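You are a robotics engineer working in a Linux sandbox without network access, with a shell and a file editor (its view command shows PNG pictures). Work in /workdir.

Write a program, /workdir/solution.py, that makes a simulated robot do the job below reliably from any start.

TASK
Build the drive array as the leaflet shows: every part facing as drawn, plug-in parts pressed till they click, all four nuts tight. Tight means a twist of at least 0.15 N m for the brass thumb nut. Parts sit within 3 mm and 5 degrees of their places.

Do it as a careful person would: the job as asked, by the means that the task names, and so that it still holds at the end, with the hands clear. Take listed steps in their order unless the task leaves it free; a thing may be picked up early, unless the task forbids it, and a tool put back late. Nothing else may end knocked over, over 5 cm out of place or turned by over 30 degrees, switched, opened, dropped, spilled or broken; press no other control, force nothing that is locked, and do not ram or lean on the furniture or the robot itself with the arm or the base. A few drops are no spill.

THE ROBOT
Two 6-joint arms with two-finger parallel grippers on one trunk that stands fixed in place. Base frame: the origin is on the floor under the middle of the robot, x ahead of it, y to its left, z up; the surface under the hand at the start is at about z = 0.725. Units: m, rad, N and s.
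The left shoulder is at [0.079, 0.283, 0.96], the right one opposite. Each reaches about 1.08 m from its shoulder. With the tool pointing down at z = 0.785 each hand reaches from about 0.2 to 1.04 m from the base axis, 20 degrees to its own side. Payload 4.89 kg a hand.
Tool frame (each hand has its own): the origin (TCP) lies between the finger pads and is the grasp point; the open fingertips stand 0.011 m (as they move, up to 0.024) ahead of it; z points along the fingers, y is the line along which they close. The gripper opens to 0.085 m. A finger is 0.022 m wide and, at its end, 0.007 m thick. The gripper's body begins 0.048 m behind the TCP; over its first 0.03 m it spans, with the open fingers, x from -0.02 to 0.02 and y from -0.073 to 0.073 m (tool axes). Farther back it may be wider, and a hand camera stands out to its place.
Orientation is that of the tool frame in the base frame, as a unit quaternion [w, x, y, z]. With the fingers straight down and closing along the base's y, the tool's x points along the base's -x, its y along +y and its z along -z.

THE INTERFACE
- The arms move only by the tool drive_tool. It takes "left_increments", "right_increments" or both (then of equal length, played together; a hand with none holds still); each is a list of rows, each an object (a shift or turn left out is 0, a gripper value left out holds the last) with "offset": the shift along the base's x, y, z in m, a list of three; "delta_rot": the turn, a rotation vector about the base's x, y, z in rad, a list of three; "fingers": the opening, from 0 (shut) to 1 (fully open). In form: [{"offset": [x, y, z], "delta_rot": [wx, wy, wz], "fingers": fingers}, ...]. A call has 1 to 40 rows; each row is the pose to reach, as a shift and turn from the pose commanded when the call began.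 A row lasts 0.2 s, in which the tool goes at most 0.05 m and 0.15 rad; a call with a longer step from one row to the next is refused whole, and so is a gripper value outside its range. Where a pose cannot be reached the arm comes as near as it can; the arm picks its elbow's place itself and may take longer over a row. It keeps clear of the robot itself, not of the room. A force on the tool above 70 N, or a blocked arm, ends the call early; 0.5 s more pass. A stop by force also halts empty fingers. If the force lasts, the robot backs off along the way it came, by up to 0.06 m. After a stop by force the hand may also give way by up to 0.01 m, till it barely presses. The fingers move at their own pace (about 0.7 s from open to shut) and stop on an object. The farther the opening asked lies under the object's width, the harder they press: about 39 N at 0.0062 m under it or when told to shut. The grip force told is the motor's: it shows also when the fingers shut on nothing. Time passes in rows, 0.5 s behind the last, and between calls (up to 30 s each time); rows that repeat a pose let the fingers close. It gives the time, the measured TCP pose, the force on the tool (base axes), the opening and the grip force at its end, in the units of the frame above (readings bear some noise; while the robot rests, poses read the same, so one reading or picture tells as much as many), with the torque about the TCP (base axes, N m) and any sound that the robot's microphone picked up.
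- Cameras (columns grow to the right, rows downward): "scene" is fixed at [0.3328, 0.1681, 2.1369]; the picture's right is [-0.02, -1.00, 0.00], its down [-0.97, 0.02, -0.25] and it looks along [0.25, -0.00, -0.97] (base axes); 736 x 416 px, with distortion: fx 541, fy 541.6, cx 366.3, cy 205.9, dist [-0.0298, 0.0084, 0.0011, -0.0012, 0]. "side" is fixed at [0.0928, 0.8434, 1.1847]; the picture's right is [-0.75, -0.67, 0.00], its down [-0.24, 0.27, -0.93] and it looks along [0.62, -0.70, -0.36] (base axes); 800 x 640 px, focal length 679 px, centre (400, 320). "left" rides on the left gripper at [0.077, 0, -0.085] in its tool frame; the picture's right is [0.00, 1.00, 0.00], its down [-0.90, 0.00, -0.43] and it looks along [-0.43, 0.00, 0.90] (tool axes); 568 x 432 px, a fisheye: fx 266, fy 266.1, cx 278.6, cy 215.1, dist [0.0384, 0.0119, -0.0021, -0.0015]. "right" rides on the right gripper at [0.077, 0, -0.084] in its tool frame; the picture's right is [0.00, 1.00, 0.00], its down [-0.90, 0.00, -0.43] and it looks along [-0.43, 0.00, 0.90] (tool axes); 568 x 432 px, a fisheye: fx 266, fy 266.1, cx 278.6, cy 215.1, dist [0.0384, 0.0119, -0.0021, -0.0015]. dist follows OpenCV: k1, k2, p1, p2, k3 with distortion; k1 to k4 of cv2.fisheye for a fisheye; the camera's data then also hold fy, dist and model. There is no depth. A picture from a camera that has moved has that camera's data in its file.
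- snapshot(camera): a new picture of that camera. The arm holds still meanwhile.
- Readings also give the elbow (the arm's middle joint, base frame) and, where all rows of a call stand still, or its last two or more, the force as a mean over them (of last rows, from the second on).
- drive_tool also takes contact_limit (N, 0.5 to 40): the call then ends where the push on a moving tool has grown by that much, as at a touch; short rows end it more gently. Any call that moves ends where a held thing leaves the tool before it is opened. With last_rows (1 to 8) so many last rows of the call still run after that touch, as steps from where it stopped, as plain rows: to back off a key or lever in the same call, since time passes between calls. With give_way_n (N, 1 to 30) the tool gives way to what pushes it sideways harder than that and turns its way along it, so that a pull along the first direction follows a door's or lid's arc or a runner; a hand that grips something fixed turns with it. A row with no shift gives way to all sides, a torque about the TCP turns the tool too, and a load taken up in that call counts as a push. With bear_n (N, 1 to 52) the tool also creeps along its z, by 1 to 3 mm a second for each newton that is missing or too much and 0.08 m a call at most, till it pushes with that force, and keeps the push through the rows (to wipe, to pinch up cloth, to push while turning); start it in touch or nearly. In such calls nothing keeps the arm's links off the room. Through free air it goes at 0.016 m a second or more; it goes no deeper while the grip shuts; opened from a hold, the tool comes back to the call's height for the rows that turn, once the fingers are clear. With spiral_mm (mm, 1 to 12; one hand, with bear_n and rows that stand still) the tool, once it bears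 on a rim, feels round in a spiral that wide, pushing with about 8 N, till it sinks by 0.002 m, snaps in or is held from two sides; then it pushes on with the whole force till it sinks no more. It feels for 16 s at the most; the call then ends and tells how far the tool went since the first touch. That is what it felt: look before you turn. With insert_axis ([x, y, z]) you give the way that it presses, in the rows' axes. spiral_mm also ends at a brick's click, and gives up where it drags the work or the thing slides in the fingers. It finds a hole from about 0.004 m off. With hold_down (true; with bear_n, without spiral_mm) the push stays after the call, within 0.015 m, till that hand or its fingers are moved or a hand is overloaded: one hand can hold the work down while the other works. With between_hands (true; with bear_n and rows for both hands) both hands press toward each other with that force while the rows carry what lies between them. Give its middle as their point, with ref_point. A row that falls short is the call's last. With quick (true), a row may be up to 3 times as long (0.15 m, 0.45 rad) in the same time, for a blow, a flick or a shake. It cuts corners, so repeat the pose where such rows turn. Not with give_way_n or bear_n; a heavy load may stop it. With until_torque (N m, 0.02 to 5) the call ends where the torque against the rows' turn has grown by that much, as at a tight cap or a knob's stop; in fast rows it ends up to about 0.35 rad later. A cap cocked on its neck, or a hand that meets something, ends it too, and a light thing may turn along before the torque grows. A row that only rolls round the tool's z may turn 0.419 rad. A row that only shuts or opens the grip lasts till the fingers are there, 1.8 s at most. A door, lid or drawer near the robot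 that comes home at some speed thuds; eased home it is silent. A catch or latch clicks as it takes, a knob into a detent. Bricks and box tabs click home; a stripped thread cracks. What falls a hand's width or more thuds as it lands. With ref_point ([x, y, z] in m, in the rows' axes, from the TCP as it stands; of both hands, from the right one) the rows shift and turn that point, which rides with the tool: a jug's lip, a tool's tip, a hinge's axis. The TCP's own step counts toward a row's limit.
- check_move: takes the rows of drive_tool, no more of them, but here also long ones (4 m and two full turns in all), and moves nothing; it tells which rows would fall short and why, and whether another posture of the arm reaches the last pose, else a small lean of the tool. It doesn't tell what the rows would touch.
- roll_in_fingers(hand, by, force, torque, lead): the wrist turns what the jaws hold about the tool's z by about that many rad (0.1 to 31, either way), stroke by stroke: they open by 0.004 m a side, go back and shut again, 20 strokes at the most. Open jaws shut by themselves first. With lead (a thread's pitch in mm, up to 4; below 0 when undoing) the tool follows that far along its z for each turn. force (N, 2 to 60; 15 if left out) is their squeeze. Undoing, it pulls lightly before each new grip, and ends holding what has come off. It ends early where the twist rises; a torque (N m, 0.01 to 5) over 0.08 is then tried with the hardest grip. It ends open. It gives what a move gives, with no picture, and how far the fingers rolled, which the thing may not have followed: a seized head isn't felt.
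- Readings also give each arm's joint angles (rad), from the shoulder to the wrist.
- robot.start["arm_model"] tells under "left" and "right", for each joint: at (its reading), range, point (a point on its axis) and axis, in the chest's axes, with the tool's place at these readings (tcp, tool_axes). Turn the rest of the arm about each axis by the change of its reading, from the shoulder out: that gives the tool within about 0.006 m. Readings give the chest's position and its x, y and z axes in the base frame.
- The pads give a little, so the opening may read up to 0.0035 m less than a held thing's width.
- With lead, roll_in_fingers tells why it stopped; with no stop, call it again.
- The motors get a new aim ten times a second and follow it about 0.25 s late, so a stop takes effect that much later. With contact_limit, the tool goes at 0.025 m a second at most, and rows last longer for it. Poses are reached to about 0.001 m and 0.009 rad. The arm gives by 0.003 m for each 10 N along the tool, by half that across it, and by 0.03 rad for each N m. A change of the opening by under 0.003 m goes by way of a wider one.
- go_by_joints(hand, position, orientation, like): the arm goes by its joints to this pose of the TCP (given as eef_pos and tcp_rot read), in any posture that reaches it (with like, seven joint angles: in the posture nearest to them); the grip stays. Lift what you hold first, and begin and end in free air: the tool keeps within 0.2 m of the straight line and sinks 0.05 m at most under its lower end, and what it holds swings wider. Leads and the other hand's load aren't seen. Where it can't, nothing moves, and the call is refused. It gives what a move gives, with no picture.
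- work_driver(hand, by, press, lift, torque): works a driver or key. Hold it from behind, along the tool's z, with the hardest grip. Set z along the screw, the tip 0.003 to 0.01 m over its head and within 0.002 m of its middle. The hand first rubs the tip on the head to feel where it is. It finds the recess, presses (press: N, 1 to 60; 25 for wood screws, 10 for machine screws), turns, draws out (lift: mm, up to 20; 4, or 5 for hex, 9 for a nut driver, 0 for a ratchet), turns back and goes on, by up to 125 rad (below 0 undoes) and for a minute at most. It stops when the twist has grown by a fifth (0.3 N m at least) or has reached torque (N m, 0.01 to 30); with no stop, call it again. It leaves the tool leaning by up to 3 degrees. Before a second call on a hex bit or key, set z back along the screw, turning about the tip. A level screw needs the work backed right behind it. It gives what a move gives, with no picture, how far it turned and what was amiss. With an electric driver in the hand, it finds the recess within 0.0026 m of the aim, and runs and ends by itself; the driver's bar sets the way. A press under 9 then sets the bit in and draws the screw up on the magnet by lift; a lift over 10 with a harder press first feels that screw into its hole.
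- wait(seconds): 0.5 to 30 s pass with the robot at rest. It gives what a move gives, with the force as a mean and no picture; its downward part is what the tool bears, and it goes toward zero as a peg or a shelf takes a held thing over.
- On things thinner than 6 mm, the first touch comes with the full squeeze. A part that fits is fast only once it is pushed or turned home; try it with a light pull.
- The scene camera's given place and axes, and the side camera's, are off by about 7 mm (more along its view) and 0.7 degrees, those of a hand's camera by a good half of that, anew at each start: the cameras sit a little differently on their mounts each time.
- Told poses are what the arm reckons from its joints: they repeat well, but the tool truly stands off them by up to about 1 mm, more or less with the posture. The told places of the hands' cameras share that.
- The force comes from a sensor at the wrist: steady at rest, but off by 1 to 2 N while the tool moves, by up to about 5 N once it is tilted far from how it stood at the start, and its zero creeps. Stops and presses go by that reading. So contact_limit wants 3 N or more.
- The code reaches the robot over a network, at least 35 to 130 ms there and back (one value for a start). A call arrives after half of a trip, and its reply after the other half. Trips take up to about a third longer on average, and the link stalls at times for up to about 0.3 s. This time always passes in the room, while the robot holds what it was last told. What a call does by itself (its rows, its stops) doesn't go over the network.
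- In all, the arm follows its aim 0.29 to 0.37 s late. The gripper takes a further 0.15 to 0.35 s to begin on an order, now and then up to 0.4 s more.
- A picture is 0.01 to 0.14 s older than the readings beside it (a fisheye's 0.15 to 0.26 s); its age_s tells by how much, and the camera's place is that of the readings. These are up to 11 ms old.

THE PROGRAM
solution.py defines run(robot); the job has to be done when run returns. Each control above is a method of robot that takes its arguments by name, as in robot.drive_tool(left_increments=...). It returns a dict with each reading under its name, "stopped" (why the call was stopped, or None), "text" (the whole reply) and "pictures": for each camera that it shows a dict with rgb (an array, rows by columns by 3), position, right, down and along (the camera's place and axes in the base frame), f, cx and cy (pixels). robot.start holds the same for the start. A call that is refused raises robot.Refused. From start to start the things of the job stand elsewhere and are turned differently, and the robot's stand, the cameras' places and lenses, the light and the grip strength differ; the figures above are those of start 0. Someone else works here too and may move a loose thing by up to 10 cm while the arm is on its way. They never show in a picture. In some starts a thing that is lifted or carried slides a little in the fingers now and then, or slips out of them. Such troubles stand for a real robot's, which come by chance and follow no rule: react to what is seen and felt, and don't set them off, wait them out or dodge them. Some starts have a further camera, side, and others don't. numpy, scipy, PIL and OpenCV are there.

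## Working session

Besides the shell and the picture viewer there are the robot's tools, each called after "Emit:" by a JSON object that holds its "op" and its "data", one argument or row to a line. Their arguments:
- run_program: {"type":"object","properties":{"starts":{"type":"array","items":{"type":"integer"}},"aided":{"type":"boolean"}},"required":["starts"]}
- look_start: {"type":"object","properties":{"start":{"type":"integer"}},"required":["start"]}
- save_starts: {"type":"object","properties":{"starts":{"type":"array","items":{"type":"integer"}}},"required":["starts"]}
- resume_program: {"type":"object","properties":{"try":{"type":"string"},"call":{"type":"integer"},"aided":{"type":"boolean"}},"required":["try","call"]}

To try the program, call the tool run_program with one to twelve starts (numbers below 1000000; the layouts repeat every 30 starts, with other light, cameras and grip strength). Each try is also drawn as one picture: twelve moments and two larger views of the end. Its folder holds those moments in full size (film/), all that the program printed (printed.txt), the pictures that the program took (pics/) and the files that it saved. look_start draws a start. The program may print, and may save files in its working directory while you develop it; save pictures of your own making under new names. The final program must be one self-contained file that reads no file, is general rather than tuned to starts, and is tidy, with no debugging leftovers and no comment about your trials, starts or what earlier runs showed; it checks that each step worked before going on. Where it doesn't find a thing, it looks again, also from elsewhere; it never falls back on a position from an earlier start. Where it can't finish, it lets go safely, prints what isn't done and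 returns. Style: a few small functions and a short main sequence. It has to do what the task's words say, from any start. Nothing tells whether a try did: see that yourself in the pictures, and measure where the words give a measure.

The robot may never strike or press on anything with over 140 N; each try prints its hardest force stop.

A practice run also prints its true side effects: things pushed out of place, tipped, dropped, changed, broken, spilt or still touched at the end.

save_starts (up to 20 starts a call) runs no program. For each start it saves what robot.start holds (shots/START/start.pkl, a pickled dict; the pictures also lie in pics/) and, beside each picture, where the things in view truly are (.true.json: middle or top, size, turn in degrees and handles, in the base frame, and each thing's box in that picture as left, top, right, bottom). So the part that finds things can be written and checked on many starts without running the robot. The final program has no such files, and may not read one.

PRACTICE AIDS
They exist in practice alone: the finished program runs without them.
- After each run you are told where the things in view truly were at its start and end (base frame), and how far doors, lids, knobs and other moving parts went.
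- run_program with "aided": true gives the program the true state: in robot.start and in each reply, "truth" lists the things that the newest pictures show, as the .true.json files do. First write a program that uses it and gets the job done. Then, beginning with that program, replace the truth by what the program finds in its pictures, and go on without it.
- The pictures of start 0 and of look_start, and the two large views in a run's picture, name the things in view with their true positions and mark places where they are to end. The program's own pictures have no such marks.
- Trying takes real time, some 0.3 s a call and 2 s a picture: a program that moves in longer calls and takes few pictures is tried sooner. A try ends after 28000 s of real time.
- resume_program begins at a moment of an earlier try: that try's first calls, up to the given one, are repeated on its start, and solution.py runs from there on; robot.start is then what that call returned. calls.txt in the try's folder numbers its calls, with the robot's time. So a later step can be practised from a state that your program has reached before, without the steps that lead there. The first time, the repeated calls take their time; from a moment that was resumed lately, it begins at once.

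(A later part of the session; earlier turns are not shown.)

```bash
cd /workdir; cat src/d_arm.py src/g_bench.py
```

```text
# ---------------------------------------------------------------- the arms

UPPER_ARM, FOREARM, WRIST_LINK, WRIST_OFFSET, HAND_LENGTH = 0.425, 0.392, 0.1, 0.134, 0.242
WIDE_OPEN, ROLL_LIMIT = 0.085, 2.9


def pointing_down(place, yaw):
    """The tool's pose with the fingers straight down; at yaw 0 the camera is on the robot's side."""
    return pose_of(place, yaw * Z) @ pose_of(turn=np.pi * Y)


def rod(start, end, width):
    """A square rod between two points, to keep clear of."""
    solid = box(0, 0, width, width, -width / 2, length(end - start) / MM + width / 2, UNSEEN)
    return Thing('arm', pose_of(start, swing_between(Z, unit(end - start))), shape=Model([solid]))


class Arm:
    """One arm: where it reaches, and how it is driven."""

    def __init__(self, robot, side):
        self.robot, self.side, self.inward = robot, side, -1 if side == 'left' else 1
        self.root = np.add(robot.start['chest position'], robot.start['arm_model'][side]['point'][0])
        self.home = pointing_down((0.33, -0.5 * self.inward, 1.05), 0)
        self.mount, self.heard = None, ''
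        self.held = self.grip = None  # the part in the hand, at the pose that it came from, and its grip
        self.dropped = None  # a part that has got away, at the pose where it is likeliest
        self.read(robot.start)

    def read(self, reply):
        w, *xyz = reply[self.side + '_tcp_rot']
        self.pose = pose_of(reply[self.side + '_eef_pos'], Rotation.from_quat([*xyz, w]).as_rotvec())
        self.opening, self.squeeze = reply[self.side + '_opening'], reply[self.side + '_grasp_force']
        self.force = np.array(reply[self.side + '_wrist_force'])  # DBG

    def call(self, control, **arguments):
        try:
            reply = getattr(self.robot, control)(**arguments)
        except self.robot.Refused as refusal:
            raise Trouble(f'the {self.side} arm refused: {refusal}') from refusal
        self.read(reply)
        self.heard += reply['text']
        if self.held and ('left the tool' in reply['text'] or self.opening < self.grip.width / 3):
            fell_back = length((self.part.middle - self.held.middle)[:2]) < 0.015
            self.drop(self.held if fell_back else self.part, 'slipped out of the fingers')
        return reply

    def drop(self, part, how):
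        """Notes that a part is not where it was meant to be, and ends the step."""
        self.held, self.dropped = None, Thing(part.kind, part.pose, fallen=True)
        raise Trouble(f'the {part.kind} {how}')

    def wrist(self, pose):
        """The wrist's middle, the axis of the joint there, and the elbow's axis."""
        middle = pose[:3, 3] - HAND_LENGTH * pose[:3, 2]
        x, y, _ = middle - self.root
        pan = np.arctan2(y, x) - self.inward * np.arcsin(min(WRIST_OFFSET / np.hypot(x, y), 1))
        across = np.array([-np.sin(pan), np.cos(pan), 0])
        return middle, unit(np.cross(pose[:3, 2], across)), across

    def slack(self, pose):
        """How much farther the arm could stretch at this pose."""
        middle, axis, across = self.wrist(pose)
        end = middle - WRIST_LINK * axis - self.inward * WRIST_OFFSET * across
        return UPPER_ARM + FOREARM - length(end - self.root)

    def roll(self, pose):
        """The angle of the last joint, about the tool's z."""
        axis = self.wrist(pose)[1]
        return np.arctan2(axis @ pose[:3, 1], -axis @ pose[:3, 0])

    def reaches(self, pose, slack=0.006):
        return slack <= self.slack(pose) < 0.55 and abs(self.roll(pose)) < ROLL_LIMIT

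    def above(self, pose, height=0.0):
        """The pose, raised, and drawn towards the shoulder as far as it then has to be."""
        pose = shifted(pose, height * Z)
        while (missing := 0.004 - self.slack(pose)) > 0:
            inwards = unit((self.root - self.wrist(pose)[0]) * (1, 1, 0))
            pose = shifted(pose, (missing + MM) * inwards)
        return pose

    def body(self, pose, opening):
        """The wrist's links, the camera, the hand and what it holds, at this pose."""
        middle, axis, across = self.wrist(pose)
        knee = middle - WRIST_LINK * axis
        return [rod(middle, knee, 84), rod(knee, knee - self.inward * WRIST_OFFSET * across, 84),
                Thing('camera', pose, shape=CAMERA_BOX),
                Thing('hand', pose, shape=gripper(round(opening, 3))),
                *([self.held.at(pose @ inverse(self.grip.pose))] if self.held else [])]

    @property
    def part(self):
        """The held part, where it is now."""
        return self.held.at(self.pose @ inverse(self.grip.pose))

    def line(self, start, end, step=0.04):
        """Poses along a straight line; the wrist rolls the way round that its limits allow."""
        swing = swing_between(start[:3, 2], end[:3, 2])
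        twist = turn_between(turned(start, swing), end) @ end[:3, 2]
        twist += 2 * np.pi * round((self.roll(end) - self.roll(start) - twist) / (2 * np.pi))
        shift = end[:3, 3] - start[:3, 3]
        count = int(max(length(shift) / step, (length(swing) + abs(twist)) / 0.13)) + 1
        return [shifted(turned(start, t * swing), t * shift) @ pose_of(turn=t * twist * Z)
                for t in np.arange(1, count + 1) / count]

    def drive(self, poses, opening=None, **options):
        """Follows the poses; gives why it was stopped, if it was."""
        for first in range(0, len(poses), 22):
            rows = [{'offset': (pose - self.pose)[:3, 3].tolist(),
                     'delta_rot': turn_between(self.pose, pose).tolist()}
                    for pose in poses[first:first + 22]]
            if opening is not None:
                rows[0]['fingers'] = min(opening / WIDE_OPEN, 1)
            reply = self.call('drive_tool', **{self.side + '_increments': rows}, **options)
            if reply['stopped']:
                return reply['stopped']

    def route(self, start, way, step=0.04):
        """Poses within reach along straight lines through the given ones."""
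        return [self.above(pose) for here, there in zip([start, *way], way)
                if not np.allclose(here, there, atol=1e-5) for pose in self.line(here, there, step)]

    def follow(self, way, opening=None, step=0.04, **options):
        """Goes through the given poses. A short last row makes the arm land exactly."""
        *poses, goal = [self.pose, *self.route(self.pose, way, step)]
        back = (poses[-1] - goal)[:3, 3] if poses else np.zeros(3)
        landing = [shifted(goal, 3 * MM * unit(back))] if length(back) > 6 * MM else []
        return self.drive([*poses[1:], *landing, goal], opening, **options)

    def open_to(self, opening):
        self.drive([self.pose], opening)

    def view(self):
        picture = self.robot.snapshot(camera=self.side)['pictures'][self.side]
        return View(picture, self.mount, self.body(self.pose, self.opening)[3:])

# ---------------------------------------------------------------- the bench

CARRY_HEIGHT = TABLE + 0.175
LOOSE = ('tray', 'rack', 'top plate', 'heat sink', 'battery', *['fan'] * 2, *['nut'] * 4)

# Where the hand stands to look, in a thing's axes: x, y, z (m), and its turn (degrees).
AROUND_BASE = [(-.06, -.06, .19, 0), (-.07, 0, .19, 90), (0, .02, .19, 180), (.07, 0, .19, -90),
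               (.06, -.06, .19, 0), (.16, -.1, .25, 0), (-.12, -.12, .25, 0)]
ALONG_TABLE = [[(-.36, -.06, .25, 0), (-.12, -.12, .25, 0), (.16, -.1, .25, 0), (.34, -.02, .25, 0)],
               [(.42, .04, .22, -70), (.2, -.12, .22, -70), (-.1, .04, .22, 180), (-.4, -.1, .22, 70)]]
AROUND = [(0, -.1, .19, 0), (.06, 0, .19, 90), (0, .1, .19, 180)]


class Bench:
    """What is known of the things on the table, and the arms; the first is the one at work."""

    def __init__(self, robot):
        self.robot, self.arms = robot, [Arm(robot, 'left'), Arm(robot, 'right')]
        self.base = Thing('base', np.eye(4))
        self.things, self.missing = [], [Thing(kind, np.eye(4), HOLDS.get(kind, ())) for kind in LOOSE]
        self.spots = None  # places on the table top
        self.slid, self.presses = collections.defaultdict(float), collections.Counter()
        self.random = np.random.default_rng(0)

    @property
    def arm(self):
        return self.arms[0]

    @property
    def tall(self):
        return [thing for thing in self.things if thing.kind in ('leaflet', 'wall')]

    def others(self, thing):
        return apart_from(self.things, thing, None)

    def use(self, arm):
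        """Changes to an arm. The other one parks, unless it is holding up a part."""
        if arm is not self.arm:
            if not self.arm.held:
                self.travel(self.arm.home)
            self.arms.reverse()

    def raised(self, pose):
        """The pose, so high that the hand and what it holds pass over everything."""
        height = MEETING[2] + 0.09 if any(arm.held for arm in self.arms[1:]) else CARRY_HEIGHT
        return self.arm.above(pose, max(height - lowest(self.arm.body(pose, self.arm.opening)), 0))

    def clear(self, poses):
        return all(gap(piece, self.tall) > 0.005 for pose in poses for piece in self.arm.body(pose, WIDE_OPEN))

    def go(self, way, opening=None, **options):
        if stopped := self.arm.follow(way, opening, **options):
            raise Trouble(f'the {self.arm.side} arm was stopped: {stopped}')

    def travel(self, goal, opening=None):
        """Goes up, across and down to a pose, by a way that keeps clear of the leaflet."""
        arm, way = self.arm, [goal]
        if length((goal - arm.pose)[:2, 3]) > 0.015 or length(turn_between(arm.pose, goal)) > 0.15:
            start, end = self.raised(arm.pose), self.raised(goal)
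            for back in (0, 0.06, 0.12, 0.2):
                inwards = -back * self.base.pose[:3, 1]
                way = [start, shifted(start, inwards), shifted(end, inwards), end, goal]
                if self.clear(arm.route(start, way[1:4])):
                    break
        self.go(way, opening)

    def look_from(self, thing, places):
        """Pictures from places around a thing, as near to them as the arm can safely come."""
        arm, views = self.arm, []
        around = pose_of((*thing.middle[:2], TABLE), yaw_of(thing.pose) * Z)
        for *place, turn in places:
            pose = self.raised(around @ pointing_down(place, np.radians(90 + turn)))
            pose = pose @ pose_of(turn=(np.clip(arm.roll(pose), -ROLL_LIMIT, ROLL_LIMIT) - arm.roll(pose)) * Z)
            while not self.clear([pose]):
                pose = arm.above(shifted(pose, -0.02 * self.base.pose[:3, 1]))
            self.travel(pose, None if arm.held else WIDE_OPEN)
            views.append(arm.view())
        return views


# ---------------------------------------------------------------- keeping track of things

def find_base(bench):
    """Parks both arms and finds the base from above, or else with the hands' cameras."""
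    bench.use(bench.arms[1])
    bench.travel(bench.arm.home)
    views = [View(bench.robot.snapshot(camera='scene')['pictures']['scene'])]
    for arm in [*bench.arms, None]:
        if found := find_all(bench.base, 1, views, [], (0.7, 0), 0.9):
            bench.base.pose = found[0].pose
            leaflet = find_leaflet(bench.base, views, np.linspace(-0.12, 0.12, 7))
            bench.things = [bench.base, leaflet, Thing('wall', bench.base.pose)]
            return
        if arm:
            bench.use(arm)
            bench.travel(pointing_down((0.6, -0.2 * arm.inward, 1.1), 0))
            views = [arm.view()]
    raise Trouble('the base is not found')


def calibrate_arm(bench):
    """Looks at the base from all sides to learn how the hand's camera sits; gives the pictures."""
    base = bench.base
    for _ in range(3):
        views = bench.look_from(base, AROUND_BASE[:1])
        seen, sure = find_at(base, base.middle, views, [])
        note('first look at base', seen, sure)  # DBG
        if sure > SURE:
            base.pose = seen.pose
        views += bench.look_from(base, AROUND_BASE[1:])
        try:
            bench.arm.mount, seen = calibrate(views, base, [])
        except Trouble:
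            base.pose = next(iter(find_all(base, 1, views, [], base.middle, 0.3)), base).pose
        else:
            base.pose = seen.pose
            base.album += [(view, base.pose) for view in views]
            note('calibrated', seen, txt(bench.arm.mount))  # DBG
            return views
    raise Trouble('the base is not seen well enough')


def lies_as(thing, part):
    """Whether a thing lies much as a part of its kind would in a slot or a seat."""
    return (length(thing.middle - part.middle) < 0.006
            and any(length(turn_between(pose, part.pose)) < 0.12 for pose in twins(thing)))


def vacancies(things, kind):
    """The empty slots for a kind of part, each with its holder."""
    return [(holder, slot) for holder in things for slot in HOLDS.get(holder.kind, ())
            if slot[0] == kind and slot not in holder.load]


def enter(bench, thing, pose):
    """Notes where a thing is. A part in a slot counts as its holder's load again."""
    thing.pose, bench.missing = pose, [other for other in bench.missing if other is not thing]
    note('found', thing, true_of(thing))  # DBG
    for holder, slot in vacancies(bench.things, thing.kind):
        if lies_as(thing, holder.part(slot)):
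            holder.load += (slot,)
            return
    bench.things.append(thing)


def take_stock(bench, views, centre, reach):
    """Looks for the missing things in the pictures."""
    for _, alike in itertools.groupby(list(bench.missing), key=lambda thing: (thing.kind, thing.fallen)):
        alike = list(alike)
        for thing, seen in zip(alike, find_all(alike[0], len(alike), views, bench.things, centre, reach)):
            enter(bench, thing, seen.pose)


def survey(bench):
    """Finds the base, calibrates each arm that reaches it, and finds the other things."""
    find_base(bench)
    base, leaflet, wall = bench.things
    offset = (inverse(base.pose) @ leaflet.pose)[0, 3]
    near = [arm for arm in bench.arms if length(arm.root - base.middle) < 1.12]
    for arm in sorted(near, key=lambda arm: -length(arm.root - base.middle)):
        bench.use(arm)
        views = calibrate_arm(bench)
    views += bench.look_from(base, ALONG_TABLE[0][::3] + ALONG_TABLE[1])
    bench.arms = [arm for arm in bench.arms if arm in near]
    leaflet.pose, wall.pose = find_leaflet(base, views, [offset]).pose, base.pose
    note('leaflet', txt(inverse(base.pose) @ leaflet.pose))  # DBG
    take_stock(bench, views, base.middle, 0.6)
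    spots = carry(base.pose, table_grid((0, -0.2), 0.4, 0.025, -TABLE).reshape(-1, 3))
    bench.spots = spots[bare(spots, 0.04, views, bench.things) > 0.95]
    with contextlib.suppress(Trouble):
        for thing in bench.missing[:1]:
            seek(bench, thing)


def look_afresh(bench, thing, places):
    """Pictures from about these places, never twice from quite the same."""
    return bench.look_from(thing, places + bench.random.uniform(-1, 1, (len(places), 4)) * (0.02, 0.02, 0, 15))


def seek(bench, thing):
    """Looks for a missing thing in the slots and seats near where it last was, around there, and everywhere."""
    views = []
    if thing.pose[:3, 3].any():
        views = look_afresh(bench, thing, AROUND)
        seats = [(bench.base, seat) for seat in SEATS if seat[0] == thing.kind and seat not in bench.base.load]
        for guess in (holder.part(slot) for holder, slot in vacancies(bench.things, thing.kind) + seats):
            if length((guess.middle - thing.middle)[:2]) < 0.02:
                seen, sure = judged(guess, views, bench.things, on_table(0.002, 0.02))
                note('guess', seen, sure)  # DBG
                if sure > SURE and lies_as(seen, guess):
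                    return enter(bench, thing, guess.pose)
        take_stock(bench, views, thing.middle, 0.18)
    for places in ALONG_TABLE:
        if thing in bench.missing:
            views += look_afresh(bench, bench.base, places)
            take_stock(bench, views, bench.base.middle, 0.6)
    if thing in bench.missing:
        raise Trouble(f'the {thing.kind} is not found')


def seek_anew(bench, thing):
    bench.things, bench.missing = bench.others(thing), [thing, *bench.missing]
    bench.travel(bench.raised(bench.arm.pose))
    seek(bench, thing)


def locate(bench, thing, views, leeway):
    """Corrects a thing's pose from pictures; seeks it anew if the last does not show it there."""
    freedoms = on_table(leeway, min(leeway / thing.model.radius, 0.3))[:2 if thing.kind == 'nut' else 3]
    others = bench.others(thing)
    seen = judged(thing, views, others, freedoms, lead=25)[0]
    sure = refine(seen, views[-1:], others, freedoms / 4)[1] * np.sqrt(agreement(seen, views, others))
    note('locate', seen, round(sure, 2), 'by', txt(inverse(thing.pose) @ seen.pose))  # DBG
    if sure < 0.22:
        seek_anew(bench, thing)
        raise Trouble(f'the {thing.kind} was not where it had been')
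    thing.pose = seen.pose


def look_again(bench, thing):
    """Looks all round a thing, and corrects what is known of it and of the loose things near it."""
    views = look_afresh(bench, thing, AROUND)
    for one in [one for one in bench.things if one.kind in MARKS and one is not bench.base]:
        shown = best_views(one, views, bench.others(one))
        if gap(one, [thing], 0.1) < 0.08 and in_sight(one, shown[0], bench.others(one)) > 0.6:
            locate(bench, one, shown[::-1], 0.012)
```

```bash
cd /workdir; cat src/c_vision.py src/c_xfind.py
```

```text
# ---------------------------------------------------------------- fitting models to pictures

class View:
    """A picture, scaled so that the table is white, with its camera."""

    def __init__(self, picture, mount=None, hands=()):
        self.told = pose_of(picture['position'])
        self.told[:3, :3] = Rotation.from_matrix(
            np.column_stack([picture[axis] for axis in ('right', 'down', 'along')])).as_matrix()
        self.pose, self.hands = self.told if mount is None else self.told @ mount, list(hands)
        self.focus = np.array([picture['f'], picture.get('fy', picture['f'])])
        self.centre = np.array([picture['cx'], picture['cy']])
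        self.fisheye = picture.get('model') == 'fisheye'
        self.dist = np.array(picture.get('dist', np.zeros(5)), float)
        rgb = cv2.GaussianBlur(picture['rgb'].astype(np.float32), (0, 0), 0.7)
        pixels = rgb[::4, ::4].reshape(-1, 3)
        lightness = pixels.min(1)
        low, high = np.percentile(lightness, (80, 92))
        self.image = rgb / np.median(pixels[(lightness >= low) & (lightness <= high)], axis=0)

    @property
    def eye(self):
        return self.pose[:3, 3]

    def distort(self, flat):
        """Points of the ideal picture plane as the lens shows them."""
        k, square = self.dist, (flat ** 2).sum(-1, keepdims=True)
        if self.fisheye:
            return flat * (1 + square * (k[0] + square * (k[1] + square * (k[2] + square * k[3]))))
        return (flat * (1 + square * (k[0] + square * (k[1] + square * k[4])))
                + 2 * flat * (flat @ k[[3, 2]])[..., None] + square * k[[3, 2]])

    def project(self, points):
        local = (points - self.eye) @ self.pose[:3, :3]
        flat, ahead = local[..., :2], local[..., 2:]
        if self.fisheye:
            flat = unit(flat) * np.arctan2(length(flat, axis=-1, keepdims=True), ahead)
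        else:
            flat = flat / np.maximum(ahead, 1e-3)
        return self.distort(flat) * self.focus + self.centre

    def rays(self, pixels):
        shown = flat = (pixels - self.centre) / self.focus
        for _ in range(6):
            flat = flat + shown - self.distort(flat)
        angle = length(flat, axis=-1, keepdims=True)
        angle = angle if self.fisheye else np.arctan(angle)
        return np.concatenate([unit(flat) * np.sin(angle), np.cos(angle)], -1) @ self.pose[:3, :3].T

    def inside(self, pixels):
        inside = ((pixels > 3) & (pixels < np.array(self.image.shape[1::-1]) - 4)).all(-1)
        return inside & (length(pixels - self.centre, axis=-1) < 280) if self.fisheye else inside

    def colours(self, pixels):
        pixels = np.asarray(pixels, np.float32)
        return cv2.remap(self.image, pixels, None, cv2.INTER_LINEAR, borderMode=cv2.BORDER_REPLICATE)

    def shows(self, points):
        """The colour seen towards each point, and whether it is in the picture."""
        pixels = self.project(points)
        return self.colours(pixels.reshape(-1, *pixels.shape[-2:])).reshape(points.shape), self.inside(pixels)

    def meets(self, rays, things):
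        """How far each ray goes, and the colour that it meets: as in a thing's album, where that shows it."""
        depth, colour = cast(self.eye, rays, [*things, *self.hands])
        for thing in (thing for thing in things if thing.album):
            unloaded, into = Thing(thing.kind, thing.pose), inverse(thing.pose)
            todo = np.flatnonzero(np.isfinite(depth) & (cast(self.eye, rays, [unloaded])[0] == depth))
            for view, then in sorted(thing.album, key=lambda old: length(old[0].eye - carry(old[1] @ into, self.eye))):
                if todo.size:
                    points = carry(then @ into, self.eye + rays[todo] * depth[todo, None])
                    seen, inside = view.shows(points)
                    shown = inside & ~view.expects(points, [unloaded.at(then)])[0]
                    colour[todo[shown]], todo = seen[shown], todo[~shown]
        return depth, colour

    def expects(self, points, things):
        """For each point: whether the things hide it, the colour they show, how steeply it is seen."""
        away = points - self.eye
        depth, colour = self.meets(unit(away).reshape(-1, 3), things)
        hidden = depth.reshape(away.shape[:-1]) < length(away, axis=-1) - 0.005
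        return hidden, colour.reshape(away.shape), -unit(away)[..., 2]


class Edges:
    """The edge points of a thing that a view should show, with the change of colour at each."""

    def __init__(self, view, thing, others):
        local, tangents = thing.model.outline
        points = carry(thing.pose, local)
        pixels = view.project(points)
        along = view.project(points + 1e-4 * tangents @ thing.pose[:3, :3].T) - pixels
        normals = unit(along[:, ::-1] * (1, -1))
        scene, keep = [thing, *others, *view.hands], np.flatnonzero(view.inside(pixels))
        away = points[keep] - view.eye
        keep = keep[cast(view.eye, unit(away), scene)[0] > length(away, axis=1) - 0.4 * MM]
        before, after = (cast(view.eye, view.rays(pixels[keep] + s * normals[keep]), scene)[1]
                         for s in (-0.8, 0.8))
        clear = length(after - before, axis=1) > 0.1
        self.view, self.change = view, (after - before)[clear]
        self.local, self.normals = local[keep[clear]], normals[keep[clear]]

    def offsets(self, pose):
        return (self.view.project(carry(pose, self.local)) * self.normals).sum(1)

    def profile(self, pose, span):
        """How well the picture shows each edge, at half-pixel steps across it (0 to 1)."""
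        steps = np.arange(-span - 2, span + 3)[:, None] / 2
        pixels = self.view.project(carry(pose, self.local))[:, None] + steps * self.normals[:, None]
        colours = self.view.colours(pixels)
        change = np.einsum('nsc,nc->ns', colours[:, 4:] - colours[:, :-4], unit(self.change))
        return np.maximum(change, 0) / (abs(change) + 0.04 + 0.15 * length(self.change, axis=1)[:, None])

    def nearest(self, pose, span):
        """The offset (pixels) and strength of the best edge near each point."""
        profile = self.profile(pose, span + 1)
        steps = np.arange(-span, span + 1)
        left, middle, right = profile[:, :-2], profile[:, 1:-1], profile[:, 2:]
        peaks = middle * ((middle >= left) & (middle > right))
        best = (peaks * (1 - 0.5 * (steps / span) ** 2)).argmax(1)
        rows = np.arange(len(best)), best
        fine = (right - left)[rows] / np.maximum((2 * middle - left - right)[rows], 1e-6) / 2
        return (steps[best] + np.clip(fine, -0.5, 0.5)) / 2, peaks[rows]


def visible_edges(thing, views, others):
    return [edges for view in views if len((edges := Edges(view, thing, others)).local)]


def moved(thing, freedoms, amounts):
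    """The thing's pose after shifts and turns about its middle (rows of six, the room's axes)."""
    step = amounts @ freedoms
    return pose_of(thing.middle + step[:3], step[3:]) @ shifted(thing.pose, -thing.middle)


def slopes(thing, seen, freedoms):
    """How far each edge point moves across its edge for each freedom (pixels)."""
    return np.vstack([np.column_stack([
        (edges.offsets(moved(thing, freedoms, 0.01 * one)) - edges.offsets(thing.pose)) / 0.01
        for one in np.eye(len(freedoms))]) for edges in seen])


def search(thing, views, others, freedoms):
    """Tries a grid over up to three freedoms; gives the best pose and its mean edge strength."""
    seen = visible_edges(thing, views, others)
    if sum(len(edges.local) for edges in seen) < 12:
        return thing, 0.0
    slope = slopes(thing, seen, freedoms)
    counts = np.clip(np.percentile(abs(slope), 90, axis=0) / 1.2, 1, 9 if len(freedoms) > 2 else 35)
    grid = np.array(list(itertools.product(*[np.linspace(-1, 1, 2 * int(n) + 1) for n in counts])))
    span, every = int(min(2 * abs(slope).sum(1).max(), 120)) + 2, len(slope) // 400 + 1
    profile = np.vstack([edges.profile(thing.pose, span) for edges in seen])[::every]
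    at = np.clip(np.rint(2 * grid @ slope[::every].T).astype(int) + span, 0, 2 * span)
    scores = profile[np.arange(len(profile)), at].mean(1)
    return thing.at(moved(thing, freedoms, grid[scores.argmax()])), scores.max()


def weighted_step(slope, offsets, strengths, sofar):
    """A robust least-squares step, drawn gently towards the first guess."""
    step = np.zeros(slope.shape[1])
    for scale in (2.0, 1.0, 0.7, 0.7):
        weights = strengths ** 2 / (1 + ((offsets - slope @ step) / scale) ** 2) ** 2
        step = np.linalg.solve(slope.T * weights @ slope + np.eye(len(step)),
                               slope.T * weights @ offsets - sofar)
    return step


def refine(thing, views, others, freedoms):
    """Settles the model on the edges; gives it and the share of its edges that are found."""
    sofar = np.zeros(len(freedoms))
    for span in (7, 5, 3):
        seen = visible_edges(thing, views, others)
        if sum(len(edges.local) for edges in seen) < 12:
            return thing, 0.0
        for _ in range(2):
            offsets, strengths = np.hstack([edges.nearest(thing.pose, span) for edges in seen])
            slope = slopes(thing, seen, freedoms)
            step = weighted_step(slope, offsets, strengths, sofar)
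            thing, sofar = thing.at(moved(thing, freedoms, step)), sofar + step
    return thing, np.mean((abs(offsets - slope @ step) < 1.2) & (strengths > 0.35))


def on_table(shift, turn):
    return np.diag([shift, shift, 0, 0, 0, turn])[[0, 1, 5]]


def any_way(shift, turn):
    return np.diag([shift] * 3 + [turn] * 3)


def fit(thing, views, others, freedoms):
    """Settles the model both from where it is and from the best place of a grid; gives the better fit."""
    searched = search(search(thing, views, others, freedoms)[0], views, others, freedoms / 4)[0]
    return max((refine(one, views, others, freedoms) for one in (searched, thing)), key=lambda pair: pair[1])


def calibrate(views, thing, others):
    """Finds the camera's error on its mount, and the thing's pose, from views from several sides."""
    marks = []
    for view in views:
        seen = fit(thing, [view], others, on_table(0.016, 0.05))[0]
        seen, share = refine(seen, [view], others, any_way(0.005, 0.02))
        if share > 0.45:
            edges = Edges(view, seen, others)
            offsets, strengths = edges.nearest(seen.pose, 3)
            marks.append((edges, edges.offsets(seen.pose) + offsets, strengths))
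    if len(marks) < 3:
        raise Trouble(f'the {thing.kind} is not seen well enough')

    def misses(amounts):
        pose = moved(thing, on_table(1, 1), amounts[6:])
        for view in views:
            view.pose = view.told @ pose_of(amounts[:3], amounts[3:6])
        return np.concatenate([amounts[:6] / 0.002, *[
            (edges.offsets(pose) - found) * strengths for edges, found, strengths in marks]])

    amounts = least_squares(misses, np.zeros(9), x_scale=0.01).x
    amounts = least_squares(misses, amounts, x_scale=0.01, loss='cauchy', f_scale=0.5).x
    return pose_of(amounts[:3], amounts[3:6]), thing.at(moved(thing, on_table(1, 1), amounts[6:]))

# ---------------------------------------------------------------- finding things

# The patch that gives a thing away: its colour, its height and its half width (mm).
MARKS = {'base': (GREEN, 23, 70), 'tray': (SLATE, 8, 60), 'rack': (SLATE, 30, 50),
         'top plate': (STEEL, 3, 60), 'heat sink': (COPPER, 18, 16), 'battery': (YELLOW, 15, 11),
         'fan': (BLACK, 35, 14), 'nut': (BRASS, 11, 8), 'memory module': (BLUE, 12, 18),
         'boot stick': (PURPLE, 12, 9), 'controller card': (RED, 12, 25), 'dust filter': (DARK, 12, 30),
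         'drive': ((.3, .36, .38), 15, 30)}
LEANS = {'fan': (0, 1.05, -1.05)}
PITCHES = {'rack': 0.028, 'top plate': 0.009}
SURE, CERTAIN = 0.35, {'fan': 0.7, 'rack': 0.38}
SPREAD = np.random.default_rng(0).uniform(-0.5, 0.5, (600, 3))


def spots_in(thing, count, margin=0.0):
    return carry(thing.pose, thing.model.middle + (thing.model.size + margin) * SPREAD[:count])


def table_grid(centre, reach, cell, height=0.0):
    steps = np.arange(-reach, reach + cell / 2, cell)
    return np.stack(np.meshgrid(centre[0] + steps, centre[1] + steps, TABLE + height), -1)[:, :, 0]


def tone(colours):
    """Hue and saturation, with lightness counting for less."""
    level = np.mean(colours, -1, keepdims=True)
    return np.concatenate([(colours - level) / (level + 0.1), 0.4 * np.log(level + 0.1)], -1)


def likeness(seen, colour, behind):
    """Near 1 where what is seen differs from what lies behind as the colour does, else near 0."""
    change, expected = tone(seen) - tone(behind), tone(colour) - tone(behind)
    aligned = np.maximum((unit(change) * unit(expected)).sum(-1), 0) ** 8
    ratio = length(change, axis=-1) / (length(expected, axis=-1) + 0.02)
    return aligned * np.minimum(np.minimum(1.6 * ratio, 2 / (ratio + 0.01)), 1)


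def agreement(thing, views, others):
    """How well the pictures show the thing's colours in its place (0 to 1)."""
    spots, likes = spots_in(thing, 600), []
    for view in views:
        colour, behind = view.expects(spots, [thing, *others])[1], view.expects(spots, others)[1]
        seen, inside = view.shows(spots)
        telling, glint = length(colour - behind, axis=1) > 0.15, seen.mean(1) > 1.03
        likes += list(likeness(seen, colour, behind)[inside & telling & ~glint])
    return np.mean(likes) if len(likes) > 30 else 0.0


def in_sight(thing, view, others):
    """The share of a thing that a view shows."""
    spots = spots_in(thing, 60)
    return np.mean(view.shows(spots)[1] & ~view.expects(spots, others)[0])


def bare(places, radius, views, others):
    """The share of a ring around each place that shows the white table or a known thing."""
    angles = np.linspace(0, 2 * np.pi, 12, False)[:, None]
    rings = places[:, None] * (1, 1, 0) + radius * (np.cos(angles) * X + np.sin(angles) * Y) + TABLE * Z
    white, weight = 0.0, 0.01
    for view in views:
        (seen, inside), (hidden, behind, steep) = view.shows(rings), view.expects(rings, others)
        worth = inside * np.where(hidden, 0.2, 1) * steep * np.isfinite(behind[..., 0])
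        white += worth * (hidden | (seen.min(-1) > np.maximum(0.55, 0.8 * seen.max(-1))))
        weight += worth
    return (white / weight).mean(1)


def standing_out(kind, views, others, grid, cell):
    """How much more the pictures show a kind's colour at each place than around it."""
    (colour, _, half), like, weight = MARKS[kind], 0, 0.3
    for view in views:
        (seen, inside), (hidden, behind, steep) = view.shows(grid), view.expects(grid, others)
        like += (inside & ~hidden) * steep * np.nan_to_num(likeness(seen, np.array(colour), behind))
        weight += (inside & ~hidden) * steep
    near, wide = (cv2.GaussianBlur(like / weight, (0, 0), spread * half * MM / cell) for spread in (0.7, 2.2))
    return near - 1.3 * wide


def patches(thing, views, others, centre, reach):
    """The places, likeliest first, of a thing's patch of colour that no other thing accounts for."""
    _, height, half = MARKS[thing.kind]
    cell, heights = max(half * MM / 3, reach / 120), np.array([12, 35, 60, 85] if thing.fallen else [height]) * MM
    layers = [standing_out(thing.kind, views, others, table_grid(centre, reach, cell, up), cell) for up in heights]
    best, grid = np.max(layers, 0), table_grid(centre, reach, cell) + heights[np.argmax(layers, 0), None] * Z
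    peaks = (best == cv2.dilate(best, np.ones((7, 7)))) & (best > 0.015)
    places = grid[peaks][np.argsort(-best[peaks])]
    return places[bare(places, thing.model.radius + 0.015, views, others) > 0.3] if len(places) else []


def placed(thing, middle, turn):
    return thing.at(pose_of(middle) @ turn @ pose_of(-thing.model.middle))


def stood(thing, place, turn):
    """The thing turned as given, with its middle over a place, resting at the table's height."""
    return placed(thing, place + (TABLE - lowest([placed(thing, place, turn)])) * Z, turn)


def askew(thing):
    """The turn that would lay a thing level on its nearest side."""
    return swing_between(thing.pose[:3, :3] @ RESTS[thing.rest, 2, :3], Z)


def settled(thing):
    """The thing laid level, and on the table, if it all but lies so."""
    if length(askew(thing)) < max(0.07, 0.003 / thing.model.radius):
        thing = placed(thing, thing.middle, pose_of(turn=askew(thing)) @ turn_of(thing.pose))
    return stood(thing, thing.middle, turn_of(thing.pose)) if lowest([thing]) < TABLE + 0.0025 else thing


def tumbling(thing, shift, turn):
    """The freedoms of a fallen part. A nut keeps to the rest that it is on."""
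    return any_way(shift, turn)[[0, 1, 2, 5] if thing.kind == 'nut' else slice(6)]


def best_views(thing, views, others):
    """The views that show the most of a thing."""
    worths = [in_sight(thing, view, others) ** 2 / length(thing.middle - view.eye) for view in views]
    count = 5 if thing.kind == 'nut' or thing.fallen else 3
    return [views[k] for k in np.argsort(worths)[::-1][:count] if worths[k] >= 0.4 * max(worths)]


def slid(thing, views, others):
    """The thing slid over the table to where the pictures are most like it, and how like that is."""
    cell, likes = thing.model.radius / 26, 0
    steps, rim = int(14 + 0.01 / cell), 2 * int(0.012 / cell) + 1
    wide = table_grid(thing.middle, (34 + steps) * cell, cell, thing.middle[2] - TABLE)
    near = wide[steps:-steps, steps:-steps]
    for view in views:
        covered = np.isfinite(cast(view.eye, unit(near - view.eye).reshape(-1, 3), [thing])[0])
        covered = cv2.dilate(np.uint8(covered.reshape(near.shape[:2])), np.ones((rim, rim))) > 0
        expected = np.ones(near.shape)
        expected[covered] = view.expects(near[covered], [thing, *others])[1]
        known = np.float32(covered & np.isfinite(expected[..., 0]) & view.shows(near)[1])
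        if known.sum() > 200:
            seen, expected = (cv2.GaussianBlur(np.float32(tone(colours)), (0, 0), 1.2)
                              for colours in (view.shows(wide)[0], np.nan_to_num(expected, nan=0.4)))
            like = cv2.matchTemplate(seen, expected, cv2.TM_CCOEFF_NORMED, mask=known)
            likes += np.where(abs(like) <= 1, like, 0) / len(views)
    row, column = np.subtract(divmod(np.argmax(likes), 2 * steps + 1), steps)
    return thing.at(shifted(thing.pose, cell * np.array([column, row, 0]))), np.max(likes)


def facing(thing, views, others, lead):
    """The thing, which starts with a lead, or the same turned half round: whichever the hues show."""
    twin, spots = thing.at(thing.pose @ pose_of(turn=np.pi * Z)), spots_in(thing, 600)
    for view in views:
        seen, inside = view.shows(spots)
        seen, own, other = (tone(colours)[inside, :3] for colours in (
            seen, *(view.expects(spots, [one, *others])[1] for one in (thing, twin))))
        lead += np.nansum(length(seen - other, axis=1) - length(seen - own, axis=1))
        lead += 2 * np.nansum(seen * (own - other))
    return thing if lead >= 0 else twin


def finned(sink, views):
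    """The heat sink, turned so that its fins run along its y."""
    top, lead = carry(sink.pose, table_grid((0, 0), 0.015, MM, sink.model.size[2] - TABLE)), 0.0
    for view in views:
        seen, inside = view.shows(top)
        along_x, along_y = (np.median(abs(np.diff(seen.sum(-1).mean(axis), 2))) for axis in (0, 1))
        lead += (along_x - along_y) * inside.all()
    return sink if lead >= 0 else sink.at(sink.pose @ pose_of(turn=np.pi / 2 * Z))


def judged(thing, views, others, freedoms, lead=0.0):
    """The thing fitted to the pictures' edges, and how sure it is that it is there (0 to 1)."""
    thing, share = fit(thing, views, others, freedoms)
    if thing.kind in ('rack', 'battery', 'fan') and (twin := facing(thing, views, others, lead)) is not thing:
        thing, share = refine(twin, views, others, freedoms)
    for step in np.array([1, -1]) * PITCHES[thing.kind] if thing.kind in PITCHES else ():
        while (beside := refine(thing.at(thing.pose @ pose_of(step * X)), views, others, freedoms))[1] > share:
            thing, share = beside
    if thing.kind == 'fan' or thing.fallen:
        thing = settled(refine(thing, views, others, tumbling(thing, 0.006, 0.15))[0])
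        thing, share = refine(thing, views, others, freedoms)
    if thing.kind == 'heat sink':
        thing = finned(thing, views)
    thing.parts=(share,agreement(thing, views, others))  # DBG
    return thing, share * np.sqrt(agreement(thing, views, others)) * plausible(thing, views, others)


def plausible(thing, views, others):
    """0 for a thing that is hidden, afloat or inside another; little for a small one amid unknown things."""
    apart = gap(thing, others)
    if apart < -0.012 or min(apart, lowest([thing]) - TABLE) > 0.008:
        return 0.0
    if max(in_sight(thing, view, others) for view in views) < 0.45:
        return 0.0
    ring = bare(thing.middle[None], thing.model.radius + 0.015, views, others)[0]
    return min(ring / 0.85, 1) ** 2 if thing.model.radius < 0.03 else 1.0


def colour_gauge(view, others, place, reach):
    """A function that tells how much better a thing near a place accounts for the colours than the others do."""
    corners = view.project(place + reach * np.vstack([np.eye(3), -np.eye(3)]))
    low, high = np.clip([corners.min(0), corners.max(0)], 0, view.image.shape[1::-1])
    pixels = np.stack(np.meshgrid(*np.linspace(low, high, 56).T), -1)
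    rays, inside = view.rays(pixels).reshape(-1, 3), view.inside(pixels).ravel()
    farthest, behind = view.meets(rays, others)
    known = tone(behind)
    changes = tone(view.colours(pixels)).reshape(-1, 4) - known

    def gain(thing, worst):
        depth, colour = cast(view.eye, rays, [thing])
        hit = inside & (depth < farthest)
        change, expected = changes[hit], tone(colour[hit]) - known[hit]
        ratio = np.clip((change * expected).sum(1) / ((expected ** 2).sum(1) + 1e-6), 0.5, 1.4)[:, None]
        before, after = np.minimum(length([change, change - ratio * expected], axis=2), 0.5)
        return np.nansum(np.maximum(before - after, worst))

    return gain


def climbed(things, merit, random):
    """The best of the things after random steps uphill; the steps shrink, and so does the field."""
    field = [(merit(thing), thing) for thing in things]
    for count, scale in zip(np.repeat((24, 12, 6, 3, 1), 3), np.geomspace(1, 0.04, 15)):
        field = sorted(field, key=lambda pair: -pair[0])[:count]
        for k in np.arange(96) % count:
            best, thing = field[k]
            freedoms = tumbling(thing, thing.model.radius / 7, 0.3)
            thing = thing.at(moved(thing, freedoms, scale * random.normal(size=len(freedoms))))
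            thing = thing.at(shifted(thing.pose, max(TABLE - lowest([thing]), 0) * Z))
            if (worth := merit(thing)) > best:
                field[k] = worth, thing
    return field[0][1]


def tumbled(thing, place, views, others):
    """The part, lying any way near a place, as it best accounts for the pictures' colours.

    Of poses that look alike, the one that is least turned from the part's last is taken.
    """
    random, nut = np.random.default_rng(0), thing.kind == 'nut'
    gauges = [colour_gauge(view, others, place, thing.model.radius + 0.03) for view in views]

    def merit(one, worst):
        return sum(gauge(one, worst) for gauge in gauges) * (1 - 0.012 * length(turn_between(thing.pose, one.pose)))

    def strewn(middle, scatter, lean, count):
        return [placed(thing, middle + random.uniform(-scatter, scatter, 3), pose_of(turn=random.uniform(0, 7) * Z)
                       @ pose_of(turn=random.uniform(-lean, lean) * X) @ random.choice(NUT_RESTS if nut else RESTS))
                for _ in range(count)]

    starts = strewn(place, 0.02, 0, 500) + strewn(place, 0.02, 0 if nut else 0.8, 500)
    best = climbed(starts, lambda one: merit(one, -0.1), random)
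    starts = strewn(best.middle, MM, 0, 200) if nut else [
        placed(thing, best.middle, turn_of(best.pose) @ pose_of(turn=turn))
        for turn in Rotation.create_group('O').as_rotvec()]
    return climbed(starts, lambda one: merit(one, -0.5), random)


def find_at(thing, place, views, others):
    """The thing as it fits best near a place, turned any way, and how sure that is."""
    turns, radius, found = 24, thing.model.radius, [(thing, 0.0)]
    if thing.fallen:
        seen, sure = judged(tumbled(thing, place, views, others), views, others, on_table(0.004, 0.1), lead=25)
        found.append((seen, 1.3 * sure))
    for lean in LEANS.get(thing.kind, [0]):
        if max(sure for _, sure in found) > 0.7:
            break
        guesses = [stood(thing, place, pose_of(turn=2 * np.pi * k / turns * Z) @ pose_of(turn=lean * X))
                   for k in range(turns // SYMMETRY.get(thing.kind, 1))]
        for shown, keep in ((views[:2], 6), (views, 3)):
            ranked = sorted((slid(guess, shown, others) for guess in guesses), key=lambda pair: -pair[1])
            guesses = [guess for guess, like in ranked[:keep] if like > max(0.2, 0.8 * ranked[0][1])]
        found += [judged(guess, views, others, on_table(0.004 + radius / 20, np.pi / turns)) for guess in guesses]
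    return max(found, key=lambda pair: pair[1])


def find_all(thing, count, views, others, centre, reach):
    """Up to so many things of a kind within reach of a place on the table."""
    certain, likely = [], []
    thing.spare=[]  # DBG
    for place in patches(thing, views, others, centre, reach)[:6 + 3 * count]:
        if len(certain) < count and all(length(place - one.middle) > one.model.radius for one in certain):
            shown = best_views(stood(thing, place, np.eye(4)), views, others + certain)
            one, sure = find_at(thing, place, shown, others + certain)
            if sure > CERTAIN.get(thing.kind, 0.45):
                certain.append(one)
            elif sure > SURE:
                likely.append((sure, one))
            else: thing.spare.append(one)  # DBG
    found = certain + [one for _, one in sorted(likely, key=lambda pair: -pair[0])]
    thing.spare+=found[count:]  # DBG
    return [one for k, one in enumerate(found) if gap(one, found[:k]) > -0.006][:count]


def find_leaflet(base, views, offsets):
    """The leaflet, which leans back behind the base, near one of these offsets along it."""
    upright = base.pose @ pose_of((0, 0.126, 0), 1.016 * X) @ pose_of(0.15 * Y)
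    leeway = np.hstack([base.pose[:3, :2].T * [[0.025], [0.02]], np.zeros((2, 3))])
    return max((search(Thing('leaflet', upright @ pose_of(x * X)), views, [base], leeway)
                for x in offsets), key=lambda found: found[1])[0]
```

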